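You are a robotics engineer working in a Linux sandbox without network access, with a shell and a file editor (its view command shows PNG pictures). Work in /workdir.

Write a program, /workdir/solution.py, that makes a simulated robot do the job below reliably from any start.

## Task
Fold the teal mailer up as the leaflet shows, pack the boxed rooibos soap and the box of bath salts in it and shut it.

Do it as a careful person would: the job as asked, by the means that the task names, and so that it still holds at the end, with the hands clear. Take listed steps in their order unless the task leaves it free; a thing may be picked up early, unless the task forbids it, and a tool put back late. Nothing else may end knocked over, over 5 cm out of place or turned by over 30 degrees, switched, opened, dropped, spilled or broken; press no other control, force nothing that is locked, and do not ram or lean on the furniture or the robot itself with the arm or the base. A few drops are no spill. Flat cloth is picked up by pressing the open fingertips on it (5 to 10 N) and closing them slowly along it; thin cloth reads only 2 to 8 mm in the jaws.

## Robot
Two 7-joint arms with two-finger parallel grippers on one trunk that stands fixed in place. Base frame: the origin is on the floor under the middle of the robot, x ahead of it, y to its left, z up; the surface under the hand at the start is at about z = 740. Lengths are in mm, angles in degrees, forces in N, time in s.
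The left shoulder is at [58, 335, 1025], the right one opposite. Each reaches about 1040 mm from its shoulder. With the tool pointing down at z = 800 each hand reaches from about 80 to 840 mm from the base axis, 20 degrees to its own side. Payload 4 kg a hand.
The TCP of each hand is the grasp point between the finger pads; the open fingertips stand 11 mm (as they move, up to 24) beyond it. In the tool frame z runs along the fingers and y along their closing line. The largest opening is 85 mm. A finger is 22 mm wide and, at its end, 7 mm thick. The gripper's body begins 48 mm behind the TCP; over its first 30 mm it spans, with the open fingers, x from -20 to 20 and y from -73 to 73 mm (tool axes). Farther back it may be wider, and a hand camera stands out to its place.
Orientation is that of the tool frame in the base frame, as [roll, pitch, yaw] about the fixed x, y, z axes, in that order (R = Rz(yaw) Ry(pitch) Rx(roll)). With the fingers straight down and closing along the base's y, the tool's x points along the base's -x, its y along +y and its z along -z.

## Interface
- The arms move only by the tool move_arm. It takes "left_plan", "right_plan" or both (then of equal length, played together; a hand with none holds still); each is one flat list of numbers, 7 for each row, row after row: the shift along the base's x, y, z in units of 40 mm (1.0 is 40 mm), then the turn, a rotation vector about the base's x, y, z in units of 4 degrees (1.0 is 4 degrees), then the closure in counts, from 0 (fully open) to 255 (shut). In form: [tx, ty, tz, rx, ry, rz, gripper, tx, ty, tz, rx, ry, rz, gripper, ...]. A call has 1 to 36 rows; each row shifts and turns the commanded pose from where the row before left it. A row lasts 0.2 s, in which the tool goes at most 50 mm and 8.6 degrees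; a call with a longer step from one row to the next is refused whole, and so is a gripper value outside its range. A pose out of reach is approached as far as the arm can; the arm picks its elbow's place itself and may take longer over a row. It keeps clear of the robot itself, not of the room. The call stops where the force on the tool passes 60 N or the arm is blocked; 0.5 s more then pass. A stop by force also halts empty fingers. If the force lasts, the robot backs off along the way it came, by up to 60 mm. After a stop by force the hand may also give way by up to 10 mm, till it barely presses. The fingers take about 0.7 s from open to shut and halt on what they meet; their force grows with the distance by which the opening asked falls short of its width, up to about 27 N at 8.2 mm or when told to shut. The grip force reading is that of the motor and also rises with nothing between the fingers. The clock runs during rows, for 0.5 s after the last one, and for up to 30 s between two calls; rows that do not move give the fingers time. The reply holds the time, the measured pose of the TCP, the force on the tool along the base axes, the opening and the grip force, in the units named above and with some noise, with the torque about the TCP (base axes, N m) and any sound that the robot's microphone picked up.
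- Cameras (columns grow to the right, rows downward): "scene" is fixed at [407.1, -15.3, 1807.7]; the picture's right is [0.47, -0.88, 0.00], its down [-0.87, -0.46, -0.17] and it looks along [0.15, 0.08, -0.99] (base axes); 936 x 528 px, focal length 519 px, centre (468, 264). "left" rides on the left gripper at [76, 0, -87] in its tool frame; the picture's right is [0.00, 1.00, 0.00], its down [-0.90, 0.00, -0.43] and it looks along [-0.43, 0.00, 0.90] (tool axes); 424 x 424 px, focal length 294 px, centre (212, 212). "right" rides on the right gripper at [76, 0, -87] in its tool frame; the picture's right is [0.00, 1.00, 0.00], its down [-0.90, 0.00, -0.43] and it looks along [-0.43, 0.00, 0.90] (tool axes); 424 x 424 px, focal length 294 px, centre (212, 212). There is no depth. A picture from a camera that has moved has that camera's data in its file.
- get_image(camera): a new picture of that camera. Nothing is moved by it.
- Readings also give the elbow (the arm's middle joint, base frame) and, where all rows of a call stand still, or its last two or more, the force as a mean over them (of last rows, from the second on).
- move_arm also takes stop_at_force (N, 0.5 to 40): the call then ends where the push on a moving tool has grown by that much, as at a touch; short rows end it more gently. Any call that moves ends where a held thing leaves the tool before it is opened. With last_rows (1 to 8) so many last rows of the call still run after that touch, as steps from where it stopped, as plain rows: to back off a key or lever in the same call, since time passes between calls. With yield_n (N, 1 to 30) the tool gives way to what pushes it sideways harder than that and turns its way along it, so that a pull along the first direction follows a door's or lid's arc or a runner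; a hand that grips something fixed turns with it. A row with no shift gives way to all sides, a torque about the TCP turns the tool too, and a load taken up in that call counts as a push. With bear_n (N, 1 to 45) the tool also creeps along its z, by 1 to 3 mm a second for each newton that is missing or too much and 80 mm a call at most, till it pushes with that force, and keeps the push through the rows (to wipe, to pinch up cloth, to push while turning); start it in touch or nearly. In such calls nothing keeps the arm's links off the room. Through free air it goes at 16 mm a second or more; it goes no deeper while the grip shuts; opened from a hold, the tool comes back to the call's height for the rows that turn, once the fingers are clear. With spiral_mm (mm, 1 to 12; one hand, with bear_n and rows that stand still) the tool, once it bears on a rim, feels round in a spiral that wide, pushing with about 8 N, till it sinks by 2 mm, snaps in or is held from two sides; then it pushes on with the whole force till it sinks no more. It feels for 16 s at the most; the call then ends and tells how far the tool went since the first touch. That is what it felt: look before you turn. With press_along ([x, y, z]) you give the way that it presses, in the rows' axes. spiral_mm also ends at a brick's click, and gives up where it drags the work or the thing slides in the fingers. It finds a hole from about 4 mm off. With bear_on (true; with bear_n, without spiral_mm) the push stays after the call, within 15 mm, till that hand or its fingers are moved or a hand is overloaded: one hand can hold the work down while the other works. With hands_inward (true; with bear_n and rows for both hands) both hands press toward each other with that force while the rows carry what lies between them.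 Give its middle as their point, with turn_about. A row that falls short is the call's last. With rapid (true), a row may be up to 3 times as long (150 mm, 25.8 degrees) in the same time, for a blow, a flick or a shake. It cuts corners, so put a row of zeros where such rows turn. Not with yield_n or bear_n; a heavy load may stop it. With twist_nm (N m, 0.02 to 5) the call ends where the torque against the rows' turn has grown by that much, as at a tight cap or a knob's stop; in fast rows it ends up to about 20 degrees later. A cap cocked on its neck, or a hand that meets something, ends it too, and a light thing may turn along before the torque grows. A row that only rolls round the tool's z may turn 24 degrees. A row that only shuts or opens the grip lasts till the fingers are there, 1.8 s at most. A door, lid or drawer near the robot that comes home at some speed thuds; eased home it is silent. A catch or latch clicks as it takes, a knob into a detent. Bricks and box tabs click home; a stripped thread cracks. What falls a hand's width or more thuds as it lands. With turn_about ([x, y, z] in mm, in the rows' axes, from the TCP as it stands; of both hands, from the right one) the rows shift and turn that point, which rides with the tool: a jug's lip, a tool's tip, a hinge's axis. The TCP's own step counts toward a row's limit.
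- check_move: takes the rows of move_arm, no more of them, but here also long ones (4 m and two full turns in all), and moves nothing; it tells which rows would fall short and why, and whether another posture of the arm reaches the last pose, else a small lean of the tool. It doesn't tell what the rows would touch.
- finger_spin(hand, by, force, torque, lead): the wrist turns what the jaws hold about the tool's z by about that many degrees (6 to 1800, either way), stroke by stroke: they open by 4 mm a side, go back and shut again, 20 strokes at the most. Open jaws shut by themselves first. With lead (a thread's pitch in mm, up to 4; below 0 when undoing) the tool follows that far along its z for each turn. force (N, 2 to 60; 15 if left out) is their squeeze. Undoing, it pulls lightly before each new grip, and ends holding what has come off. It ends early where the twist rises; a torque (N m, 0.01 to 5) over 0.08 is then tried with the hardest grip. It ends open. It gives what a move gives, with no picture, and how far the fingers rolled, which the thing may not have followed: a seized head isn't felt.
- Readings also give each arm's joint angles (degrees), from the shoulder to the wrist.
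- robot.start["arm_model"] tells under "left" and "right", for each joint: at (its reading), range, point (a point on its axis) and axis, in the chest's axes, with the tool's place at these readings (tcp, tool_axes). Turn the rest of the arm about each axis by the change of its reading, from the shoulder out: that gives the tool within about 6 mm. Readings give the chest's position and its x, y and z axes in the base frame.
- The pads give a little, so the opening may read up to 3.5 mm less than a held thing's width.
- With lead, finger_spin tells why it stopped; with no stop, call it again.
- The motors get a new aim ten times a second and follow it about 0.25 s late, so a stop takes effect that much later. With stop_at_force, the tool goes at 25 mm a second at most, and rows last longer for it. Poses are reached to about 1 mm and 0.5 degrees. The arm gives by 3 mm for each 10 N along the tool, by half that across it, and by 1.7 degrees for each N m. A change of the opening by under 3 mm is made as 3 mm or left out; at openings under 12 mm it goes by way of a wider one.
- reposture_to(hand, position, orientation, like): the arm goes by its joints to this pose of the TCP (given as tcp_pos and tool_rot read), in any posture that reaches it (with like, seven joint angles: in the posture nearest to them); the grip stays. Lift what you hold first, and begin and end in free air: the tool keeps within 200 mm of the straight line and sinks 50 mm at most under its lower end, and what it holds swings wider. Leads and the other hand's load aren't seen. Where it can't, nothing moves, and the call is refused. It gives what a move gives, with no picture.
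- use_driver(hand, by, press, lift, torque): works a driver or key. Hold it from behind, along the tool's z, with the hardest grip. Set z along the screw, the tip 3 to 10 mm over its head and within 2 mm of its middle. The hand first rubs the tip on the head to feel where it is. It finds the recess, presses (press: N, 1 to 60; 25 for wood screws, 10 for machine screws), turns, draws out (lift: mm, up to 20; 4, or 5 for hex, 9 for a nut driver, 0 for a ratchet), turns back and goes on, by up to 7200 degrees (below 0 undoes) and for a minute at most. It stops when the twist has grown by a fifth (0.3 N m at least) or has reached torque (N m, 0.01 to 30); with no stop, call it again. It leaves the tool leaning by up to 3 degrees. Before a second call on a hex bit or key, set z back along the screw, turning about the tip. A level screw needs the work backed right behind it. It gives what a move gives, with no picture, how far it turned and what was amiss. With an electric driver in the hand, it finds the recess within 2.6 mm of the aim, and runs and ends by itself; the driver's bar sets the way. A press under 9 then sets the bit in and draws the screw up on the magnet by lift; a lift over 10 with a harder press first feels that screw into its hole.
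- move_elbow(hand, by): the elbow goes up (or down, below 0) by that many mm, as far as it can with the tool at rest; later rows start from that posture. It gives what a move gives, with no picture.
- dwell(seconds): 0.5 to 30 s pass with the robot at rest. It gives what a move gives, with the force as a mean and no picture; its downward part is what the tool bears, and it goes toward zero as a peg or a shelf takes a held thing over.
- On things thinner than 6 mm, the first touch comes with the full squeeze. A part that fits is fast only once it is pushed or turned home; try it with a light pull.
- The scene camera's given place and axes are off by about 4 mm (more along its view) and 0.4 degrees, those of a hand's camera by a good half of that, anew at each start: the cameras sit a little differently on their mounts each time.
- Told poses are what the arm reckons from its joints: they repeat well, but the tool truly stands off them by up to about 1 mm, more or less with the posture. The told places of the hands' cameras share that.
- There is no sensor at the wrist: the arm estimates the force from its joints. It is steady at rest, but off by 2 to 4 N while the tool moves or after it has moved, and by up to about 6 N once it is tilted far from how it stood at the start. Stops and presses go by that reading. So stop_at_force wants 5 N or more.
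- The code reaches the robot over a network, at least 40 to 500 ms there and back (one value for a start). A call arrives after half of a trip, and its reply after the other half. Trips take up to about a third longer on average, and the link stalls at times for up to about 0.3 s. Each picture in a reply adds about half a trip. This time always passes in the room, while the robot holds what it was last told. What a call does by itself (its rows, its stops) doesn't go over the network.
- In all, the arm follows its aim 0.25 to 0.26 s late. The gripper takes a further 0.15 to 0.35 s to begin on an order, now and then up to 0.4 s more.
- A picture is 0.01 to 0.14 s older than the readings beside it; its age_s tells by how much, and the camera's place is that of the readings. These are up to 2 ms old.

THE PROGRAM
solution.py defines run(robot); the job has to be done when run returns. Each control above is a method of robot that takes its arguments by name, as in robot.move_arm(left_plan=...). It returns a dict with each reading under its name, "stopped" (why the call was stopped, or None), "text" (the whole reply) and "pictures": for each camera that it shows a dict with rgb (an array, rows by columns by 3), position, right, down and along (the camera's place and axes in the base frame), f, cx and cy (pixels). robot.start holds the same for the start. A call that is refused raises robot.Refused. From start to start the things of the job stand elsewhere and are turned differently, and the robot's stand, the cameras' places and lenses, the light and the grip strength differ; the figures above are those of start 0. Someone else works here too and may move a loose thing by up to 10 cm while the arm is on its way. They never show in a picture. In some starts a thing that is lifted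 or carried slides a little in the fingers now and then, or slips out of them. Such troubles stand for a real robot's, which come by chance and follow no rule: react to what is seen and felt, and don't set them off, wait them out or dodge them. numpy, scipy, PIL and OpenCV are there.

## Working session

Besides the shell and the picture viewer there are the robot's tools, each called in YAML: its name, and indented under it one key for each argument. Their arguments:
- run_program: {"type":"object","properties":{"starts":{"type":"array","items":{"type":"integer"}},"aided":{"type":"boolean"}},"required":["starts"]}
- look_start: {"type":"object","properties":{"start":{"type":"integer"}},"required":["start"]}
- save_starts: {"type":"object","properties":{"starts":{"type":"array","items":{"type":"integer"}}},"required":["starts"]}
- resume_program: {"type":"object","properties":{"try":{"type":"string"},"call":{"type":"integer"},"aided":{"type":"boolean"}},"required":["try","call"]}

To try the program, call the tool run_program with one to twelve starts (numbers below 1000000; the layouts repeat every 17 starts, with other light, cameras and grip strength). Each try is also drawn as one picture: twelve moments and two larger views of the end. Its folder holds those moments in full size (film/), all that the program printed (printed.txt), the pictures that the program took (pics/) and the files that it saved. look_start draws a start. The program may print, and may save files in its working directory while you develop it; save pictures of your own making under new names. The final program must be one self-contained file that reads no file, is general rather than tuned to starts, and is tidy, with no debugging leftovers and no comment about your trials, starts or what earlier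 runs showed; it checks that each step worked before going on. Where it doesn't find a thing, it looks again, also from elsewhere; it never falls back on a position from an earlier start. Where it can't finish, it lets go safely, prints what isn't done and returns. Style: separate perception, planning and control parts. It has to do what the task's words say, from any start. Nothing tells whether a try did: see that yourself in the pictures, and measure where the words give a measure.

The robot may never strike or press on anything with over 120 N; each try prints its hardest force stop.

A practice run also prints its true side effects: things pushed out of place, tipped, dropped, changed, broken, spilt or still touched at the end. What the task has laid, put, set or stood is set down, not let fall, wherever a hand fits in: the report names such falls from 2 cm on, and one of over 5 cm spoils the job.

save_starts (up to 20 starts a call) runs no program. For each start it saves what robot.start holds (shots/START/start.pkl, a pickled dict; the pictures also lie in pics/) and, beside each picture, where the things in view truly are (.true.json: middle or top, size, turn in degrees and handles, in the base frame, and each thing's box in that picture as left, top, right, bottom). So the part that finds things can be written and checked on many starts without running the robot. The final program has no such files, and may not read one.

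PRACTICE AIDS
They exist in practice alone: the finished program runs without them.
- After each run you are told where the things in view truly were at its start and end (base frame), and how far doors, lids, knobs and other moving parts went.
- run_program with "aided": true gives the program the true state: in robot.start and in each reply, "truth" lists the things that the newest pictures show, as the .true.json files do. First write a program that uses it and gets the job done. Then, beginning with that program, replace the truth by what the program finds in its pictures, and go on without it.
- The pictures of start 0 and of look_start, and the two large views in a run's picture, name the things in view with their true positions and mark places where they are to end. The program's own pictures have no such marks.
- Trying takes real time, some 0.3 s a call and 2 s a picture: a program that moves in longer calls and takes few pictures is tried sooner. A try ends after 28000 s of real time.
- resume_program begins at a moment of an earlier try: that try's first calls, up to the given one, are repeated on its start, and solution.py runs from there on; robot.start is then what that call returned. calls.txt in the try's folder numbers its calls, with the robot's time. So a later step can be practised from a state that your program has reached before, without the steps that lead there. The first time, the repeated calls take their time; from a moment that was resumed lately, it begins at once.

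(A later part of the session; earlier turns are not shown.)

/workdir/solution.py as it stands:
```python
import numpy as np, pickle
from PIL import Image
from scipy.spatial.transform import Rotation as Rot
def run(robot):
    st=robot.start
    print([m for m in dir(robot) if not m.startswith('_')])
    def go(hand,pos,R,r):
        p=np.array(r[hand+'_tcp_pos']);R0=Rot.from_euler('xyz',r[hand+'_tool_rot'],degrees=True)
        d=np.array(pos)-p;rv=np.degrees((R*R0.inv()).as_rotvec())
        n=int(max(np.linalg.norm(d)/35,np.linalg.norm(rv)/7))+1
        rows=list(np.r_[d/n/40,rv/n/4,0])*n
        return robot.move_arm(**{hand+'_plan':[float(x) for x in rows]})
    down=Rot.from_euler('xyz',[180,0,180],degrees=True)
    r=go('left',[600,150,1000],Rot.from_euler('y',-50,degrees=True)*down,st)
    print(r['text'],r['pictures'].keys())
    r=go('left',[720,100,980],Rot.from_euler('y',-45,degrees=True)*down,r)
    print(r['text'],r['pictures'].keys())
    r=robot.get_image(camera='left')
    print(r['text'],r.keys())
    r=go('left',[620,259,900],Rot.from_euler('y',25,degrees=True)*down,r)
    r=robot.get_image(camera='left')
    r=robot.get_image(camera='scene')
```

run_program:
  starts: [0]
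  aided: true

```text
start 0: the program crashed; ended at 5 s after 3 calls; force stops 0; side effects: none; picture: runs/002_start0/film.png
truly, at the start (base frame, mm): teal mailer middle [577.0, 259.0, 741.0], turned -113.0 degrees; boxed rooibos soap middle [573.0, -173.0, 757.0], turned -58.0 degrees; teal mailer inside top [581.0, 257.0, 743.0], turned -113.0 degrees; box of bath salts middle [652.0, -125.0, 757.0], turned -58.0 degrees; teal mailer front wall middle [494.0, 295.0, 741.0], turned to 0.0 degrees (shut 90.0, open 0.0); toiletries board middle [612.0, -149.0, 744.0], turned -58.0 degrees; teal mailer left front ear middle [544.0, 405.0, 741.0], turned to -0.0 degrees (shut 90.0, open 0.0); teal mailer right front ear middle [447.0, 183.0, 741.0], turned to -0.0 degrees (shut 90.0, open 0.0); teal mailer left outer wall middle [629.0, 378.0, 741.0], turned to -0.0 degrees (shut 90.0, open 0.0); teal mailer right outer wall middle [525.0, 139.0, 741.0], turned to -0.0 degrees (shut 90.0, open 0.0); teal mailer back wall middle [660.0, 222.0, 741.0], turned to -0.0 degrees (shut 90.0, open 0.0); teal mailer left wall top middle [643.0, 410.0, 741.0], turned to 0.0 degrees (shut 90.0, open 0.0); teal mailer right wall top middle [512.0, 107.0, 741.0], turned to 0.0 degrees (shut 90.0, open 0.0); teal mailer left back ear middle [707.0, 334.0, 741.0], turned to 0.0 degrees (shut 90.0, open 0.0); teal mailer right back ear middle [611.0, 112.0, 741.0], turned to 0.0 degrees (shut 90.0, open 0.0); teal mailer left inner wall middle [657.0, 441.0, 741.0], turned to 0.0 degrees (shut 90.0, open 0.0)
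truly, at the end (base frame, mm): teal mailer middle [577.0, 259.0, 741.0], turned -113.0 degrees; boxed rooibos soap middle [573.0, -173.0, 757.0], turned -58.0 degrees; box of bath salts middle [652.0, -125.0, 757.0], turned -58.0 degrees; teal mailer right lid wing middle [699.0, 86.0, 741.0], turned to 0.0 degrees (shut 90.0, open 0.0); teal mailer lid middle [742.0, 187.0, 741.0], turned to -0.0 degrees (shut 90.0, open 0.0); toiletries board middle [612.0, -149.0, 744.0], turned -58.0 degrees; teal mailer right back ear middle [611.0, 112.0, 741.0], turned to 0.0 degrees (shut 90.0, open 0.0); teal mailer tuck flap middle [820.0, 153.0, 741.0], turned to -0.0 degrees (shut 90.0, open 0.0); teal mailer back wall middle [660.0, 222.0, 741.0], turned to -0.0 degrees (shut 90.0, open 0.0); teal mailer right outer wall middle [525.0, 139.0, 741.0], turned to -0.0 degrees (shut 90.0, open 0.0); mailer leaflet middle [994.0, 128.0, 873.0], turned -77.0 degrees; teal mailer left lid wing middle [786.0, 288.0, 741.0], turned to 0.0 degrees (shut 90.0, open 0.0); teal mailer right wall top middle [512.0, 107.0, 741.0], turned to 0.0 degrees (shut 90.0, open 0.0); teal mailer right inner wall middle [498.0, 76.0, 741.0], turned to 0.0 degrees (shut 90.0, open 0.0); teal mailer left back ear middle [707.0, 334.0, 741.0], turned to 0.0 degrees (shut 90.0, open 0.0); teal mailer right front ear middle [447.0, 183.0, 741.0], turned to -0.0 degrees (shut 90.0, open 0.0)
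truly, parts that move: teal mailer front wall turns from 90 (shut) to 0 (open) degrees: 0 at the start, 0 to 0 on the way, 0 at the end; teal mailer left front ear turns from 90 (shut) to 0 (open) degrees: -0 at the start, -0 to -0 on the way, -0 at the end; teal mailer right front ear turns from 90 (shut) to 0 (open) degrees: -0 at the start, -0 to -0 on the way, -0 at the end; teal mailer left outer wall turns from 90 (shut) to 0 (open) degrees: -0 at the start, -0 to -0 on the way, -0 at the end; teal mailer right outer wall turns from 90 (shut) to 0 (open) degrees: -0 at the start, -0 to -0 on the way, -0 at the end; teal mailer back wall turns from 90 (shut) to 0 (open) degrees: -0 at the start, -0 to -0 on the way, -0 at the end; teal mailer left wall top turns from 90 (shut) to 0 (open) degrees: 0 at the start, 0 to 0 on the way, 0 at the end; teal mailer right wall top turns from 90 (shut) to 0 (open) degrees: 0 at the start, 0 to 0 on the way, 0 at the end
['Refused', 'start']
time_s: 2.8
left_tcp_pos: [599.7, 150.0, 999.7]
left_tool_rot: [-180.0, 49.7, -179.9]
left_contact_force: [-2.4, 0.9, 0.0]
left_ft_torque: [0.07, -0.04, 0.03]
left_opening: 85.1
left_finger_force: 0.1
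left_joint angles: [9.2, 21.0, -27.5, 116.3, 94.6, 32.9, 67.8]
left_elbow: [207.1, 312.0, 1419.0]
right_tcp_pos: [515.8, -170.0, 983.1]
right_tool_rot: [-180.0, 0.0, 180.0]
right_contact_force: [0.7, 0.1, 0.3]
right_ft_torque: [0.0, 0.07, -0.03]
right_opening: 85.1
right_finger_force: 0.0
right_joint angles: [-7.2, 33.4, -44.5, 82.5, 23.7, 73.7, 140.8]
right_elbow: [285.1, -366.1, 1377.9]
left joints allow a turn about the tool's z of: [110.0, -240.0]
chest position: [0.1, 0.2, 1024.8]
chest axes: [[1.0, 0.0, 0.0], [0.0, 1.0, 0.0], [0.0, 0.0, 1.0]] dict_keys([])
time_s: 4.4
left_tcp_pos: [720.1, 99.7, 980.0]
left_tool_rot: [-179.7, 45.1, -179.9]
left_contact_force: [-2.0, 0.4, -0.3]
left_ft_torque: [0.21, -0.12, 0.06]
left_opening: 85.1
left_finger_force: 0.1
left_joint angles: [9.7, 37.6, -29.0, 89.0, 75.8, 36.5, 96.0]
left_elbow: [312.2, 293.1, 1360.0]
right_tcp_pos: [515.8, -170.1, 983.2]
right_tool_rot: [-180.0, 0.0, 180.0]
right_contact_force: [0.8, -0.5, 1.2]
right_ft_torque: [0.07, 0.07, -0.04]
right_opening: 85.1
right_finger_force: 0.1
right_joint angles: [-7.2, 33.4, -44.5, 82.5, 23.7, 73.6, 140.8]
right_elbow: [284.9, -366.1, 1379.3]
left joints allow a turn about the tool's z of: [80.0, -360.0]
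chest position: [0.1, 0.2, 1024.8]
chest axes: [[1.0, -0.0001, 0.0], [0.0001, 1.0, 0.0], [0.0, 0.0, 1.0]] dict_keys([])
taken dict_keys(['stopped', 'text', 'taken', 'truth', 'pictures'])
Traceback (most recent call last):
  File "solution.py", line 20, in run
    r=go('left',[620,259,900],Rot.from_euler('y',25,degrees=True)*down,r)
  File "solution.py", line 8, in go
    p=np.array(r[hand+'_tcp_pos']);R0=Rot.from_euler('xyz',r[hand+'_tool_rot'],degrees=True)
               ~^^^^^^^^^^^^^^^^^
KeyError: 'left_tcp_pos'
```

```bash
cd /workdir; ls -R runs/002_start0 | head -40; cat runs/002_start0/calls.txt | cut -c1-200; python3 -c "
from PIL import Image
import glob
f=sorted(glob.glob('runs/002_start0/pics/*left.png'))[-1]
Image.open(f).resize((1272,1272),Image.LANCZOS).save('tmp/a.png')"
```

```text
runs/002_start0:
calls.txt
film
film.png
pics
printed.txt
solution.py

runs/002_start0/film:
00_0s.png
01_0s.png
02_0s.png
03_0s.png
04_0s.png
05_0s.png
06_5s.png
07_5s.png
08_5s.png
09_5s.png
10_5s.png
11_5s.png

runs/002_start0/pics:
000_left.json
000_left.png
000_right.json
000_right.png
000_scene.json
000_scene.png
003_left.json
003_left.png
1 2.8 s move_arm
2 4.4 s move_arm
3 4.5 s get_image
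```

View /workdir/tmp/a.png

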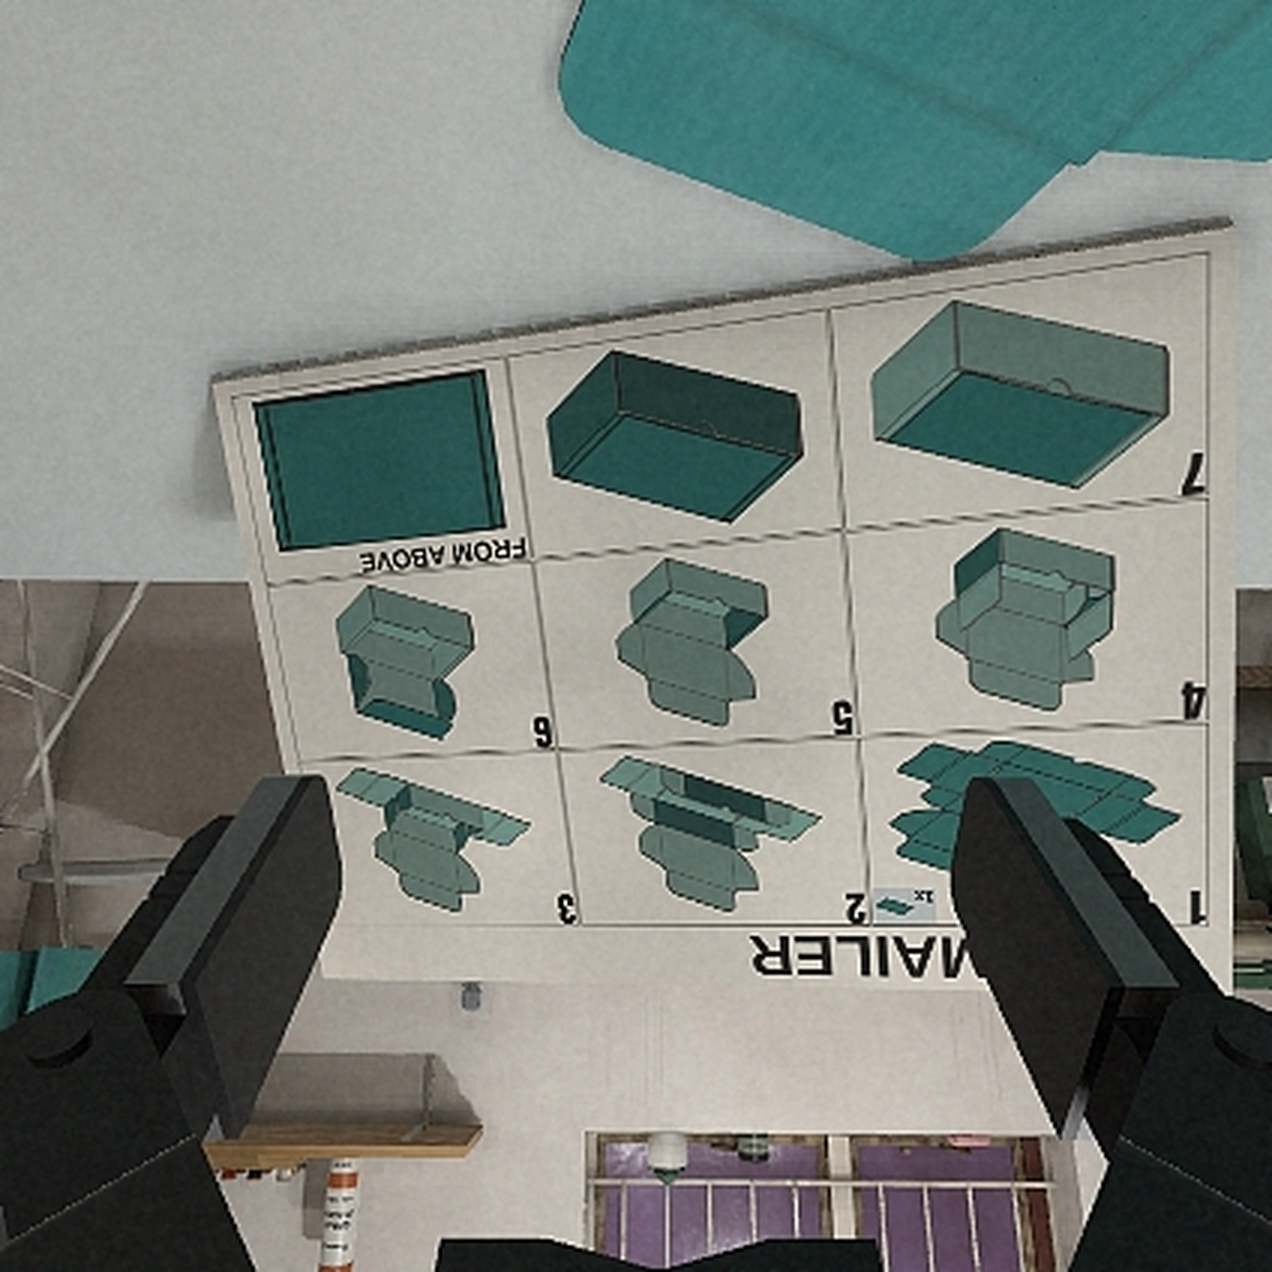

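```bash
cd /workdir; mkdir -p dev; cat > dev/lib.py <<'E'
import numpy as np, pickle, time
from PIL import Image
from scipy.spatial.transform import Rotation as Rot
np.set_printoptions(precision=1,suppress=True,linewidth=200)
HANDS=('left','right')
def RX(a): return Rot.from_euler('x',a,degrees=True)
def RY(a): return Rot.from_euler('y',a,degrees=True)
def RZ(a): return Rot.from_euler('z',a,degrees=True)
DOWN=Rot.from_euler('xyz',[180,0,180],degrees=True)
class Dev:
    def __init__(s,robot,grip=None):
        s.robot=robot; s.r=robot.start; s.truth={}; s.cmd={}; s.grip=dict(grip or {'left':0,'right':0})
        s.note(robot.start)
        if 'left_tcp_pos' not in s.r: s.r=robot.dwell(seconds=0.5)
        for h in HANDS: s.sync(h)
        s.O=np.zeros(3); s.F=Rot.identity()
    def note(s,r):
        t=r.get('truth')
        if t:
            if isinstance(t,dict): t=t.get('things',t)
            s.fresh={x['name']:x for x in t}; s.truth.update(s.fresh)
    def frame(s):
        m=s.truth['teal mailer']; s.O=np.array([m['centre'][0],m['centre'][1],740.]); s.F=RZ(m['yaw'])
    def meas(s,h): return np.array(s.r[h+'_tcp_pos']),Rot.from_euler('xyz',s.r[h+'_tool_rot'],degrees=True)
    def sync(s,h): s.cmd[h]=s.meas(h)
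    def W(s,p): return s.O+s.F.apply(np.array(p,float))
    def L(s,p): return s.F.inv().apply(np.array(p,float)-s.O)
    def look(s,cam='scene',say=True):
        r=s.robot.get_image(camera=cam); s.note(r)
        if say and r.get('truth'):
            m=s.fresh.get('teal mailer')
            sh=lambda n:''.join(w[0] for w in n.split()[2:]) if n.split()[2] not in('lid',) else 'lid'
            print('  see',cam,(s.L(m['centre']),round(m['yaw']-s.F.as_euler('xyz',degrees=True)[2],1),m.get('tilt')) if m else None,' '.join(f"{sh(n)}={t['now']:.0f}" for n,t in sorted(s.fresh.items()) if 'now' in t))
        return r['pictures'][cam]
    def move(s,left=None,right=None,v=150,w=35,say=None,**kw):
        """waypoints: list of (pos world, Rot world, grip|None)"""
        P={h:x for h,x in (('left',left),('right',right)) if x}
        n=max(len(x) for x in P.values()); rows={h:[] for h in P}; cur={h:s.cmd[h] for h in P}; g=dict(s.grip)
        for i in range(n):
            seg={};k=1
            for h in P:
                p,R,gg=P[h][min(i,len(P[h])-1)]
                p=cur[h][0] if p is None else np.array(p,float); R=cur[h][1] if R is None else R
                d=p-cur[h][0]; rv=np.degrees((R*cur[h][1].inv()).as_rotvec())
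                seg[h]=(d,rv,g[h],g[h] if gg is None else gg); cur[h]=(p,R); g[h]=seg[h][3]
                k=max(k,int(np.ceil(np.linalg.norm(d)/(v*.2)-1e-6)),int(np.ceil(np.linalg.norm(rv)/(w*.2)-1e-6)))
            for h in P:
                d,rv,g0,g1=seg[h]
                for j in range(k): rows[h].append(np.r_[d/k/40,rv/k/4,round(g0+(g1-g0)*(j+1)/k)])
        N=len(next(iter(rows.values())))
        for a in range(0,N,36):
            s.r=s.robot.move_arm(**{h+'_plan':[float(x) for x in np.ravel(rows[h][a:a+36])] for h in P},**kw)
            if s.r['stopped']: print('  STOP',s.r['stopped']); break
        for h in P:
            s.grip[h]=g[h]
            if s.r['stopped'] or 'bear_n' in kw: s.sync(h)
            else: s.cmd[h]=cur[h]
        extra=[l for l in s.r['text'].split('\n') if not l.startswith(('left_','right_','chest','time_s','left joints','right joints'))]
        if extra: print('  TXT',extra)
        if say is not None: s.say(say,P)
        return s.r
    def say(s,tag,hands=HANDS):
        for h in hands:
            p,R=s.meas(h)
            print(f"{tag} t={s.r['time_s']} {h[0]} tcp",s.L(p),'err',s.F.inv().apply(p-s.cmd[h][0]),'rerr %.1f'%np.degrees((R*s.cmd[h][1].inv()).magnitude()),'F',s.F.inv().apply(s.r[h+'_contact_force']),'op',s.r[h+'_opening'],s.r[h+'_finger_force'])
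    def wp(s,p,R,g=None,tip=0.):
        """mailer-frame waypoint; p is the point `tip` along tool z (or a tool-frame vector) from the TCP"""
        Rw=s.F*R; t=np.array([0,0,tip],float) if np.isscalar(tip) else np.array(tip,float)
        return (s.W(p)-Rw.apply(t),Rw,g)
def tool(az=90.,lean=0.,toward=0.):
    """tool pointing down in the mailer frame; camera lies opposite to azimuth az; then body leans by `lean` toward azimuth `toward`"""
    R=RZ(az)*DOWN
    ax=np.array([-np.sin(np.radians(toward)),np.cos(np.radians(toward)),0])
    return Rot.from_rotvec(ax*np.radians(lean))*R
E
cat > mk.sh <<'E'
#!/bin/bash
cat dev/lib.py "$@" > solution.py
E
chmod +x mk.sh
cat > dev/e1.py <<'E'
def run(robot):
    d=Dev(robot); d.frame(); print(type(robot.start['truth']))
    look=lambda p:d.wp(p,tool(90,25,90),0)
    for p in [(0,40,260),(-130,-10,110),(0,-50,110),(130,-10,110),(0,180,150)]:
        d.move(left=[look(p)],say='m'); d.look('left')
    d.move(left=[((700,140,950),RY(-30)*DOWN,0),((780,140,930),RZ(10)*RY(-40)*DOWN,0)],say='leaf'); d.look('left')
    d.move(left=[((500,60,900),RZ(-90)*RY(0)*DOWN,255)],right=[((500,-150,900),RZ(90)*RY(-55)*DOWN,0)],say='g'); d.look('right')
    d.move(left=[((500,60,900),RZ(0)*RY(0)*DOWN,255)],say='g'); d.look('right')
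    d.move(right=[((500,-150,900),RZ(90)*RY(-55)*DOWN,0)],left=[((500,60,900),RZ(0)*RY(0)*DOWN,255)],say='g'); d.look('left')
    d.look('scene')
E
./mk.sh dev/e1.py
```

```text
(no output)
```

run_program:
  starts: [0]
  aided: true

```text
start 0: the program ran to its end; ended at 24 s after 19 calls; force stops 0; side effects: none; picture: runs/003_start0/film.png
truly, at the start (base frame, mm): teal mailer middle [577.0, 259.0, 741.0], turned -113.0 degrees; boxed rooibos soap middle [573.0, -173.0, 757.0], turned -58.0 degrees; teal mailer inside top [581.0, 257.0, 743.0], turned -113.0 degrees; box of bath salts middle [652.0, -125.0, 757.0], turned -58.0 degrees; teal mailer front wall middle [494.0, 295.0, 741.0], turned to 0.0 degrees (shut 90.0, open 0.0); toiletries board middle [612.0, -149.0, 744.0], turned -58.0 degrees; teal mailer left front ear middle [544.0, 405.0, 741.0], turned to -0.0 degrees (shut 90.0, open 0.0); teal mailer right front ear middle [447.0, 183.0, 741.0], turned to -0.0 degrees (shut 90.0, open 0.0); teal mailer left outer wall middle [629.0, 378.0, 741.0], turned to -0.0 degrees (shut 90.0, open 0.0); teal mailer right outer wall middle [525.0, 139.0, 741.0], turned to -0.0 degrees (shut 90.0, open 0.0); teal mailer back wall middle [660.0, 222.0, 741.0], turned to -0.0 degrees (shut 90.0, open 0.0); teal mailer left wall top middle [643.0, 410.0, 741.0], turned to 0.0 degrees (shut 90.0, open 0.0); teal mailer right wall top middle [512.0, 107.0, 741.0], turned to 0.0 degrees (shut 90.0, open 0.0); teal mailer left back ear middle [707.0, 334.0, 741.0], turned to 0.0 degrees (shut 90.0, open 0.0); teal mailer right back ear middle [611.0, 112.0, 741.0], turned to 0.0 degrees (shut 90.0, open 0.0); teal mailer left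 inner wall middle [657.0, 441.0, 741.0], turned to 0.0 degrees (shut 90.0, open 0.0)
truly, at the end (base frame, mm): teal mailer middle [577.0, 259.0, 741.0], turned -113.0 degrees; boxed rooibos soap middle [573.0, -173.0, 757.0], turned -58.0 degrees; teal mailer inside top [581.0, 257.0, 743.0], turned -113.0 degrees; box of bath salts middle [652.0, -125.0, 757.0], turned -58.0 degrees; teal mailer right inner wall middle [498.0, 76.0, 741.0], turned to 0.0 degrees (shut 90.0, open 0.0); teal mailer right wall top middle [512.0, 107.0, 741.0], turned to 0.0 degrees (shut 90.0, open 0.0); teal mailer right outer wall middle [525.0, 139.0, 741.0], turned to -0.0 degrees (shut 90.0, open 0.0); teal mailer right front ear middle [447.0, 183.0, 741.0], turned to -0.0 degrees (shut 90.0, open 0.0); toiletries board middle [612.0, -149.0, 744.0], turned -58.0 degrees; teal mailer right back ear middle [611.0, 112.0, 741.0], turned to 0.0 degrees (shut 90.0, open 0.0); teal mailer front wall middle [494.0, 295.0, 741.0], turned to 0.0 degrees (shut 90.0, open 0.0); teal mailer right lid wing middle [699.0, 86.0, 741.0], turned to 0.0 degrees (shut 90.0, open 0.0); teal mailer back wall middle [660.0, 222.0, 741.0], turned to -0.0 degrees (shut 90.0, open 0.0); teal mailer lid middle [742.0, 187.0, 741.0], turned to -0.0 degrees (shut 90.0, open 0.0); teal mailer left front ear middle [544.0, 405.0, 741.0], turned to -0.0 degrees (shut 90.0, open 0.0); teal mailer left outer wall middle [629.0, 378.0, 741.0], turned to -0.0 degrees (shut 90.0, open 0.0)
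truly, parts that move: teal mailer front wall turns from 90 (shut) to 0 (open) degrees: 0 at the start, 0 to 0 on the way, 0 at the end; teal mailer left front ear turns from 90 (shut) to 0 (open) degrees: -0 at the start, -0 to -0 on the way, -0 at the end; teal mailer right front ear turns from 90 (shut) to 0 (open) degrees: -0 at the start, -0 to -0 on the way, -0 at the end; teal mailer left outer wall turns from 90 (shut) to 0 (open) degrees: -0 at the start, -0 to -0 on the way, -0 at the end; teal mailer right outer wall turns from 90 (shut) to 0 (open) degrees: -0 at the start, -0 to -0 on the way, -0 at the end; teal mailer back wall turns from 90 (shut) to 0 (open) degrees: -0 at the start, -0 to -0 on the way, -0 at the end; teal mailer left wall top turns from 90 (shut) to 0 (open) degrees: 0 at the start, 0 to 0 on the way, 0 at the end; teal mailer right wall top turns from 90 (shut) to 0 (open) degrees: 0 at the start, 0 to 0 on the way, 0 at the end
=-0 fw=0 lbe=0 lfe=-0 low=-0 lwt=0 lid=-0 rbe=0 rfe=-0 row=-0 rwt=0
m t=3.9 l tcp [-131.1  -25.9  108.3] err [ -1.1 -15.9  -1.7] rerr 5.6 F [-0.1 -1.7  0.2] op 85.1 0.1
  see left (array([0., 0., 1.]), np.float64(0.0), 0) bw=-0 fw=0 lbe=0 lfe=-0 liw=0 llw=0 low=-0 lwt=0 lid=-0 rfe=-0 row=-0
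m t=5.8 l tcp [ -0.6 -66.7 108. ] err [ -0.6 -16.7  -2. ] rerr 5.7 F [-1.1 -2.5  1.8] op 85.1 0.1
  see left (array([0., 0., 1.]), np.float64(0.0), 0) bw=-0 fw=0 lbe=0 lfe=-0 liw=0 low=-0 lwt=0 rbe=0 rfe=-0 riw=0 row=-0 rwt=0
m t=7.6 l tcp [128.9 -26.5 107.6] err [ -1.1 -16.5  -2.4] rerr 5.7 F [-1.3 -2.2  0.8] op 85.1 0.1
  see left (array([0., 0., 1.]), np.float64(0.0), 0) bw=-0 fw=0 lfe=-0 low=-0 lid=-0 rbe=0 rfe=-0 riw=0 rlw=0 row=-0 rwt=0
  TXT ['left hand out of reach, approached as far as the arm can: row 6 (row 6: joint 6, 7 at its end (1 is at the shoulder); short by 24.0 mm and 0.0 degrees)']
m t=10.2 l tcp [ 44.6  96.1 133.7] err [ 44.6 -83.9 -16.3] rerr 5.7 F [ 1.1 -1.3  1.3] op 85.1 0.0
  see left (array([0., 0., 1.]), np.float64(0.0), 0) bw=-0 fw=0 lbe=0 llw=0 low=-0 lid=-0 rbe=0 riw=0 rlw=0 row=-0 rwt=0 tf=-0
leaf t=13.8 l tcp [ 74.6 149.5 174.6] err [ 44.4 -83.8 -15.4] rerr 6.0 F [ 1.  -2.5  0.4] op 85.1 0.2
  see left (array([0., 0., 1.]), np.float64(0.0), 0) bw=-0 lbe=0 llw=0 lid=-0 rbe=0 rfe=-0 riw=0 rlw=0 row=-0 rwt=0 tf=-0
  TXT ['right hand out of reach, approached as far as the arm can: row 14 (row 14: joint 7 at its end (1 is at the shoulder); short by 5.0 mm and 6.0 degrees)']
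g t=18.7 l tcp [234.7 -47.8 147.8] err [ 21.5 -54.7 -12.2] rerr 18.1 F [-0.3 -0.5 -0.9] op 9.9 0.2
g t=18.7 r tcp [408.8  93.2 176.8] err [ 2.2  4.3 16.8] rerr 21.5 F [-2.  -1.3  0.4] op 85.1 0.0
  see right (array([0., 0., 1.]), np.float64(0.0), 0) bw=-0 fw=0 lfe=-0 low=-0 lid=-0 rbe=0 rfe=-0 riw=0 rlw=0 row=-0 rwt=0
g t=22.2 l tcp [234.8 -48.3 147.5] err [ 21.6 -55.2 -12.5] rerr 18.0 F [-0.4 -2.  -0.7] op 0.0 20.8
  see right (array([0., 0., 1.]), np.float64(0.0), 0) bw=-0 fw=0 lfe=-0 low=-0 lid=-0 rbe=0 rfe=-0 riw=0 rlw=0 row=-0 rwt=0
g t=23.4 l tcp [234.9 -48.4 147.5] err [ 21.6 -55.3 -12.5] rerr 17.8 F [-0.3 -2.  -0.8] op 0.0 20.6
g t=23.4 r tcp [408.7  93.2 177. ] err [ 2.1  4.3 17. ] rerr 21.5 F [-2.  -1.3  0.5] op 85.1 0.1
  see left (array([0., 0., 1.]), np.float64(0.0), 0) bw=-0 fw=0 lfe=-0 low=-0 lid=-0 rbe=0 rfe=-0 riw=0 rlw=0 row=-0 rwt=0
  see scene (array([0., 0., 1.]), np.float64(0.0), 0) bw=-0 fw=0 lfe=-0 low=-0 lid=-0 rbe=0 rfe=-0 riw=0 rlw=0 row=-0 rwt=0
```

```bash
cd /workdir; head -8 runs/003_start0/printed.txt; cat > dev/mont.py <<'E'
import sys,glob
from PIL import Image,ImageDraw
# usage: mont.py out cols scale files...
out,cols,sc=sys.argv[1],int(sys.argv[2]),float(sys.argv[3]); fs=sys.argv[4:]
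ims=[Image.open(f).convert('RGB') for f in fs]
ims=[i.resize((int(i.width*sc),int(i.height*sc)),Image.LANCZOS) for i in ims]
w=max(i.width for i in ims);h=max(i.height for i in ims)
W=Image.new('RGB',(w*cols,h*((len(ims)+cols-1)//cols)))
for k,i in enumerate(ims):
    ImageDraw.Draw(i).text((3,3),fs[k].split('/')[-1],fill=(255,255,0)); W.paste(i,((k%cols)*w,(k//cols)*h))
W.save(out)
E
python3 dev/mont.py tmp/a.png 3 1.4 $(ls runs/003_start0/pics/*{left,right}.png | grep -v 000_ | sort)
```

```text
<class 'list'>
  TXT ['left hand out of reach, approached as far as the arm can: row 5 (row 5: joint 6, 7 at its end (1 is at the shoulder); short by 17.0 mm and 6.0 degrees)']
m t=1.7 l tcp [ -1.   22.9 258.2] err [ -1.  -17.1  -1.8] rerr 5.8 F [ 0.5 -2.7  1.5] op 85.1 0.1
  see left (array([0., 0., 1.]), np.float64(0.0), 0) bw=-0 fw=0 lbe=0 lfe=-0 low=-0 lwt=0 lid=-0 rbe=0 rfe=-0 row=-0 rwt=0
m t=3.9 l tcp [-131.1  -25.9  108.3] err [ -1.1 -15.9  -1.7] rerr 5.6 F [-0.1 -1.7  0.2] op 85.1 0.1
  see left (array([0., 0., 1.]), np.float64(0.0), 0) bw=-0 fw=0 lbe=0 lfe=-0 liw=0 llw=0 low=-0 lwt=0 lid=-0 rfe=-0 row=-0
m t=5.8 l tcp [ -0.6 -66.7 108. ] err [ -0.6 -16.7  -2. ] rerr 5.7 F [-1.1 -2.5  1.8] op 85.1 0.1
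  see left (array([0., 0., 1.]), np.float64(0.0), 0) bw=-0 fw=0 lbe=0 lfe=-0 liw=0 low=-0 lwt=0 rbe=0 rfe=-0 riw=0 row=-0 rwt=0
```

View /workdir/tmp/a.png

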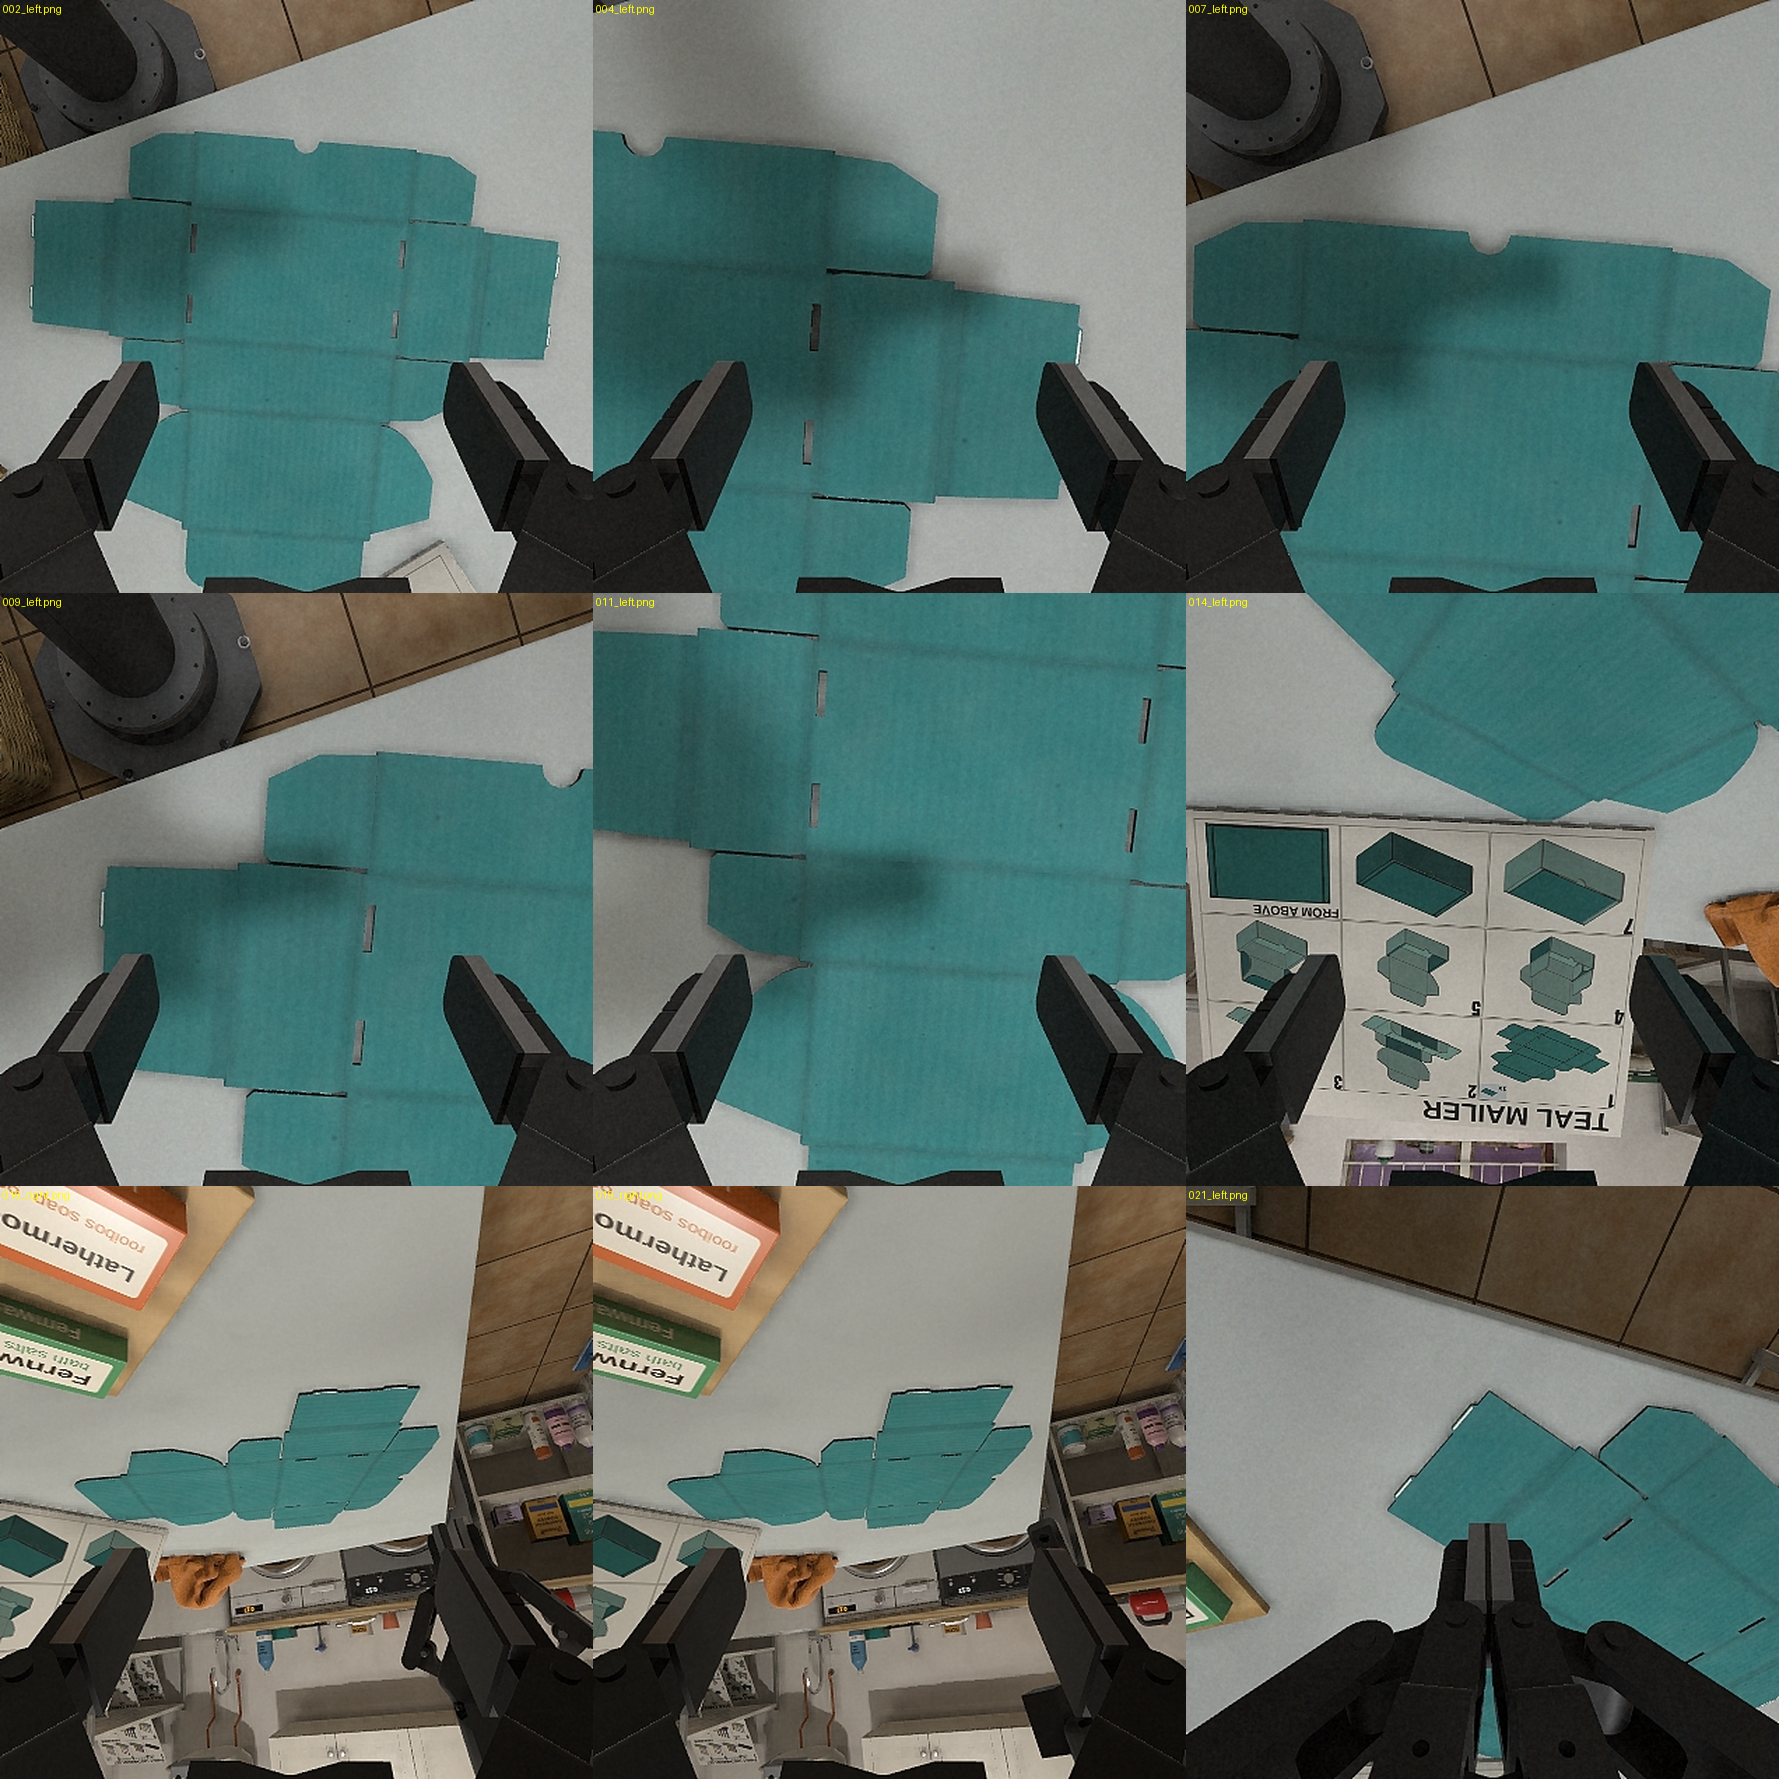

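```bash
cd /workdir; cat > dev/rect.py <<'E'
import sys,json,numpy as np,cv2
from PIL import Image,ImageDraw
def load(f):
    c=json.load(open(f[:-4]+'.json')); c['rgb']=np.array(Image.open(f).convert('RGB'))
    for k in('position','right','down','along'): c[k]=np.array(c[k])
    return c
def proj(c,P):
    d=P-c['position']; z=d@c['along']
    return np.stack([c['cx']+c['f']*(d@c['right'])/z,c['cy']+c['f']*(d@c['down'])/z],-1)
def rect(c,O,yaw,x0,x1,y0,y1,s,z=743):
    X,Y=np.meshgrid(np.arange(x0,x1,1/s),np.arange(y1,y0,-1/s)); a=np.radians(yaw)
    P=np.stack([O[0]+X*np.cos(a)-Y*np.sin(a),O[1]+X*np.sin(a)+Y*np.cos(a),X*0+z],-1)
    uv=proj(c,P).astype(np.float32)-0.5
    return cv2.remap(c['rgb'],uv[...,0],uv[...,1],cv2.INTER_CUBIC)
def grid(im,x0,x1,y0,y1,s,step=20):
    I=Image.fromarray(im);D=ImageDraw.Draw(I,'RGBA')
    for x in range(x0,x1,step):
        D.line([((x-x0)*s,0),((x-x0)*s,I.height)],fill=(255,0,0,70)); D.text(((x-x0)*s+2,2),str(x),fill=(255,255,0))
    for y in range(y1,y0,-step):
        D.line([(0,(y1-y)*s),(I.width,(y1-y)*s)],fill=(255,0,0,70)); D.text((2,(y1-y)*s+2),str(y),fill=(255,255,0))
    return I
E
python3 - <<'E'
import sys; sys.path.insert(0,'dev')
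from rect import *
p='runs/003_start0/pics/'
A=grid(rect(load(p+'002_left.png'),(577,259),-113,-240,240,-140,300,2.5),-240,240,-140,300,2.5)
B=grid(rect(load(p+'009_left.png'),(577,259),-113,60,240,-140,80,2.5),60,240,-140,80,2.5)
C=grid(rect(load(p+'014_left.png'),(577,259),-113,-20,160,100,320,2.5),-20,160,100,320,2.5)
W=Image.new('RGB',(A.width+B.width,A.height));W.paste(A,(0,0));W.paste(C,(A.width,0));W.paste(B,(A.width,550));W.save('tmp/a.png')
E
```

```text
(no output)
```

View /workdir/tmp/a.png

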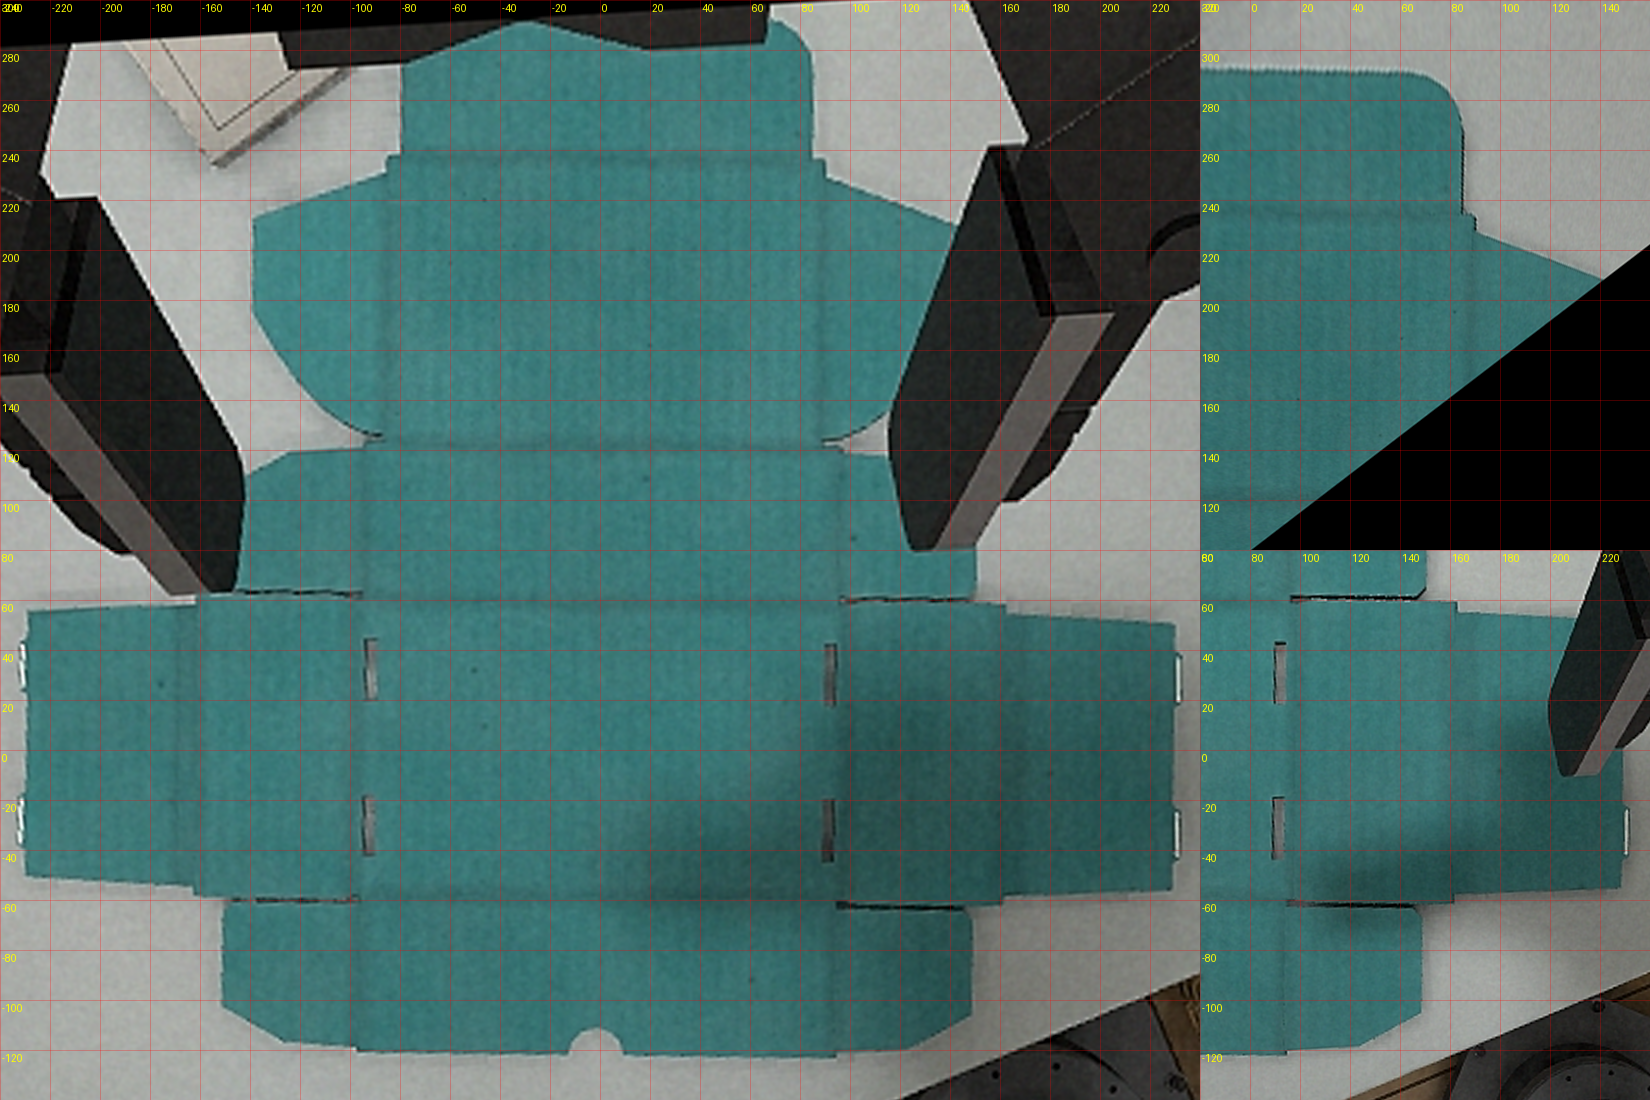

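```bash
cd /workdir; python3 - <<'E'
import re
s=open('dev/lib.py').read()
s=s[:s.index('def tool(')]+'''def tool(cam=270.,lean=0.,toward=0.):
    """tool pointing down in the mailer frame, camera at azimuth cam; then body leans by `lean` toward azimuth `toward`"""
    R=RZ(cam-180)*DOWN
    ax=np.array([-np.sin(np.radians(toward)),np.cos(np.radians(toward)),0])
    return Rot.from_rotvec(ax*np.radians(lean))*R
def rep(d,h,wp,like=None):
    kw={} if like is None else {'like':[float(x) for x in like]}
    d.r=d.robot.reposture_to(hand=h,position=[float(x) for x in wp[0]],orientation=[float(x) for x in wp[1].as_euler('xyz',degrees=True)],**kw)
    d.sync(h); print('rep',h,d.r[h+'_joint angles'],d.r['stopped'],d.r['time_s'])
'''
s=s.replace("(s.L(m['centre']),round(m['yaw']-s.F.as_euler('xyz',degrees=True)[2],1),m.get('tilt')) if m else None","f\"{s.L(m['centre'])} yaw {m['yaw']-s.F.as_euler('xyz',degrees=True)[2]:.0f} tilt {m.get('tilt')}\" if m else None")
open('dev/lib.py','w').write(s)
E
cat > dev/e2.py <<'E'
def run(robot):
    d=Dev(robot); d.frame()
    RL=tool(180,30,150); RR=tool(270,0,0)
    rep(d,'left',d.wp((-50,20,100),RL,tip=24))
    rep(d,'right',d.wp((55,-140,100),RR,tip=24))
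    d.move(left=[d.wp((-50,20,20),RL,255,24)],right=[d.wp((55,-140,12),RR,255,24)],v=80,say='a')
    d.move(left=[d.wp((-50,20,-5),RL,255,24)],v=20,stop_at_force=10,say='lt')
    d.r=robot.dwell(seconds=1); d.say('dw')
    d.move(right=[d.wp((55,-140,-5),RR,255,24)],v=10,stop_at_force=5,say='rt')
    d.r=robot.dwell(seconds=1); d.say('dw')
    for k in range(5):
        p=d.cmd['right'][0]+[0,0,0.3]
        d.move(right=[(p,None,None)],say='up')
    d.look('right'); d.look('left'); d.look('scene')
E
./mk.sh dev/e2.py
```

```text
(no output)
```

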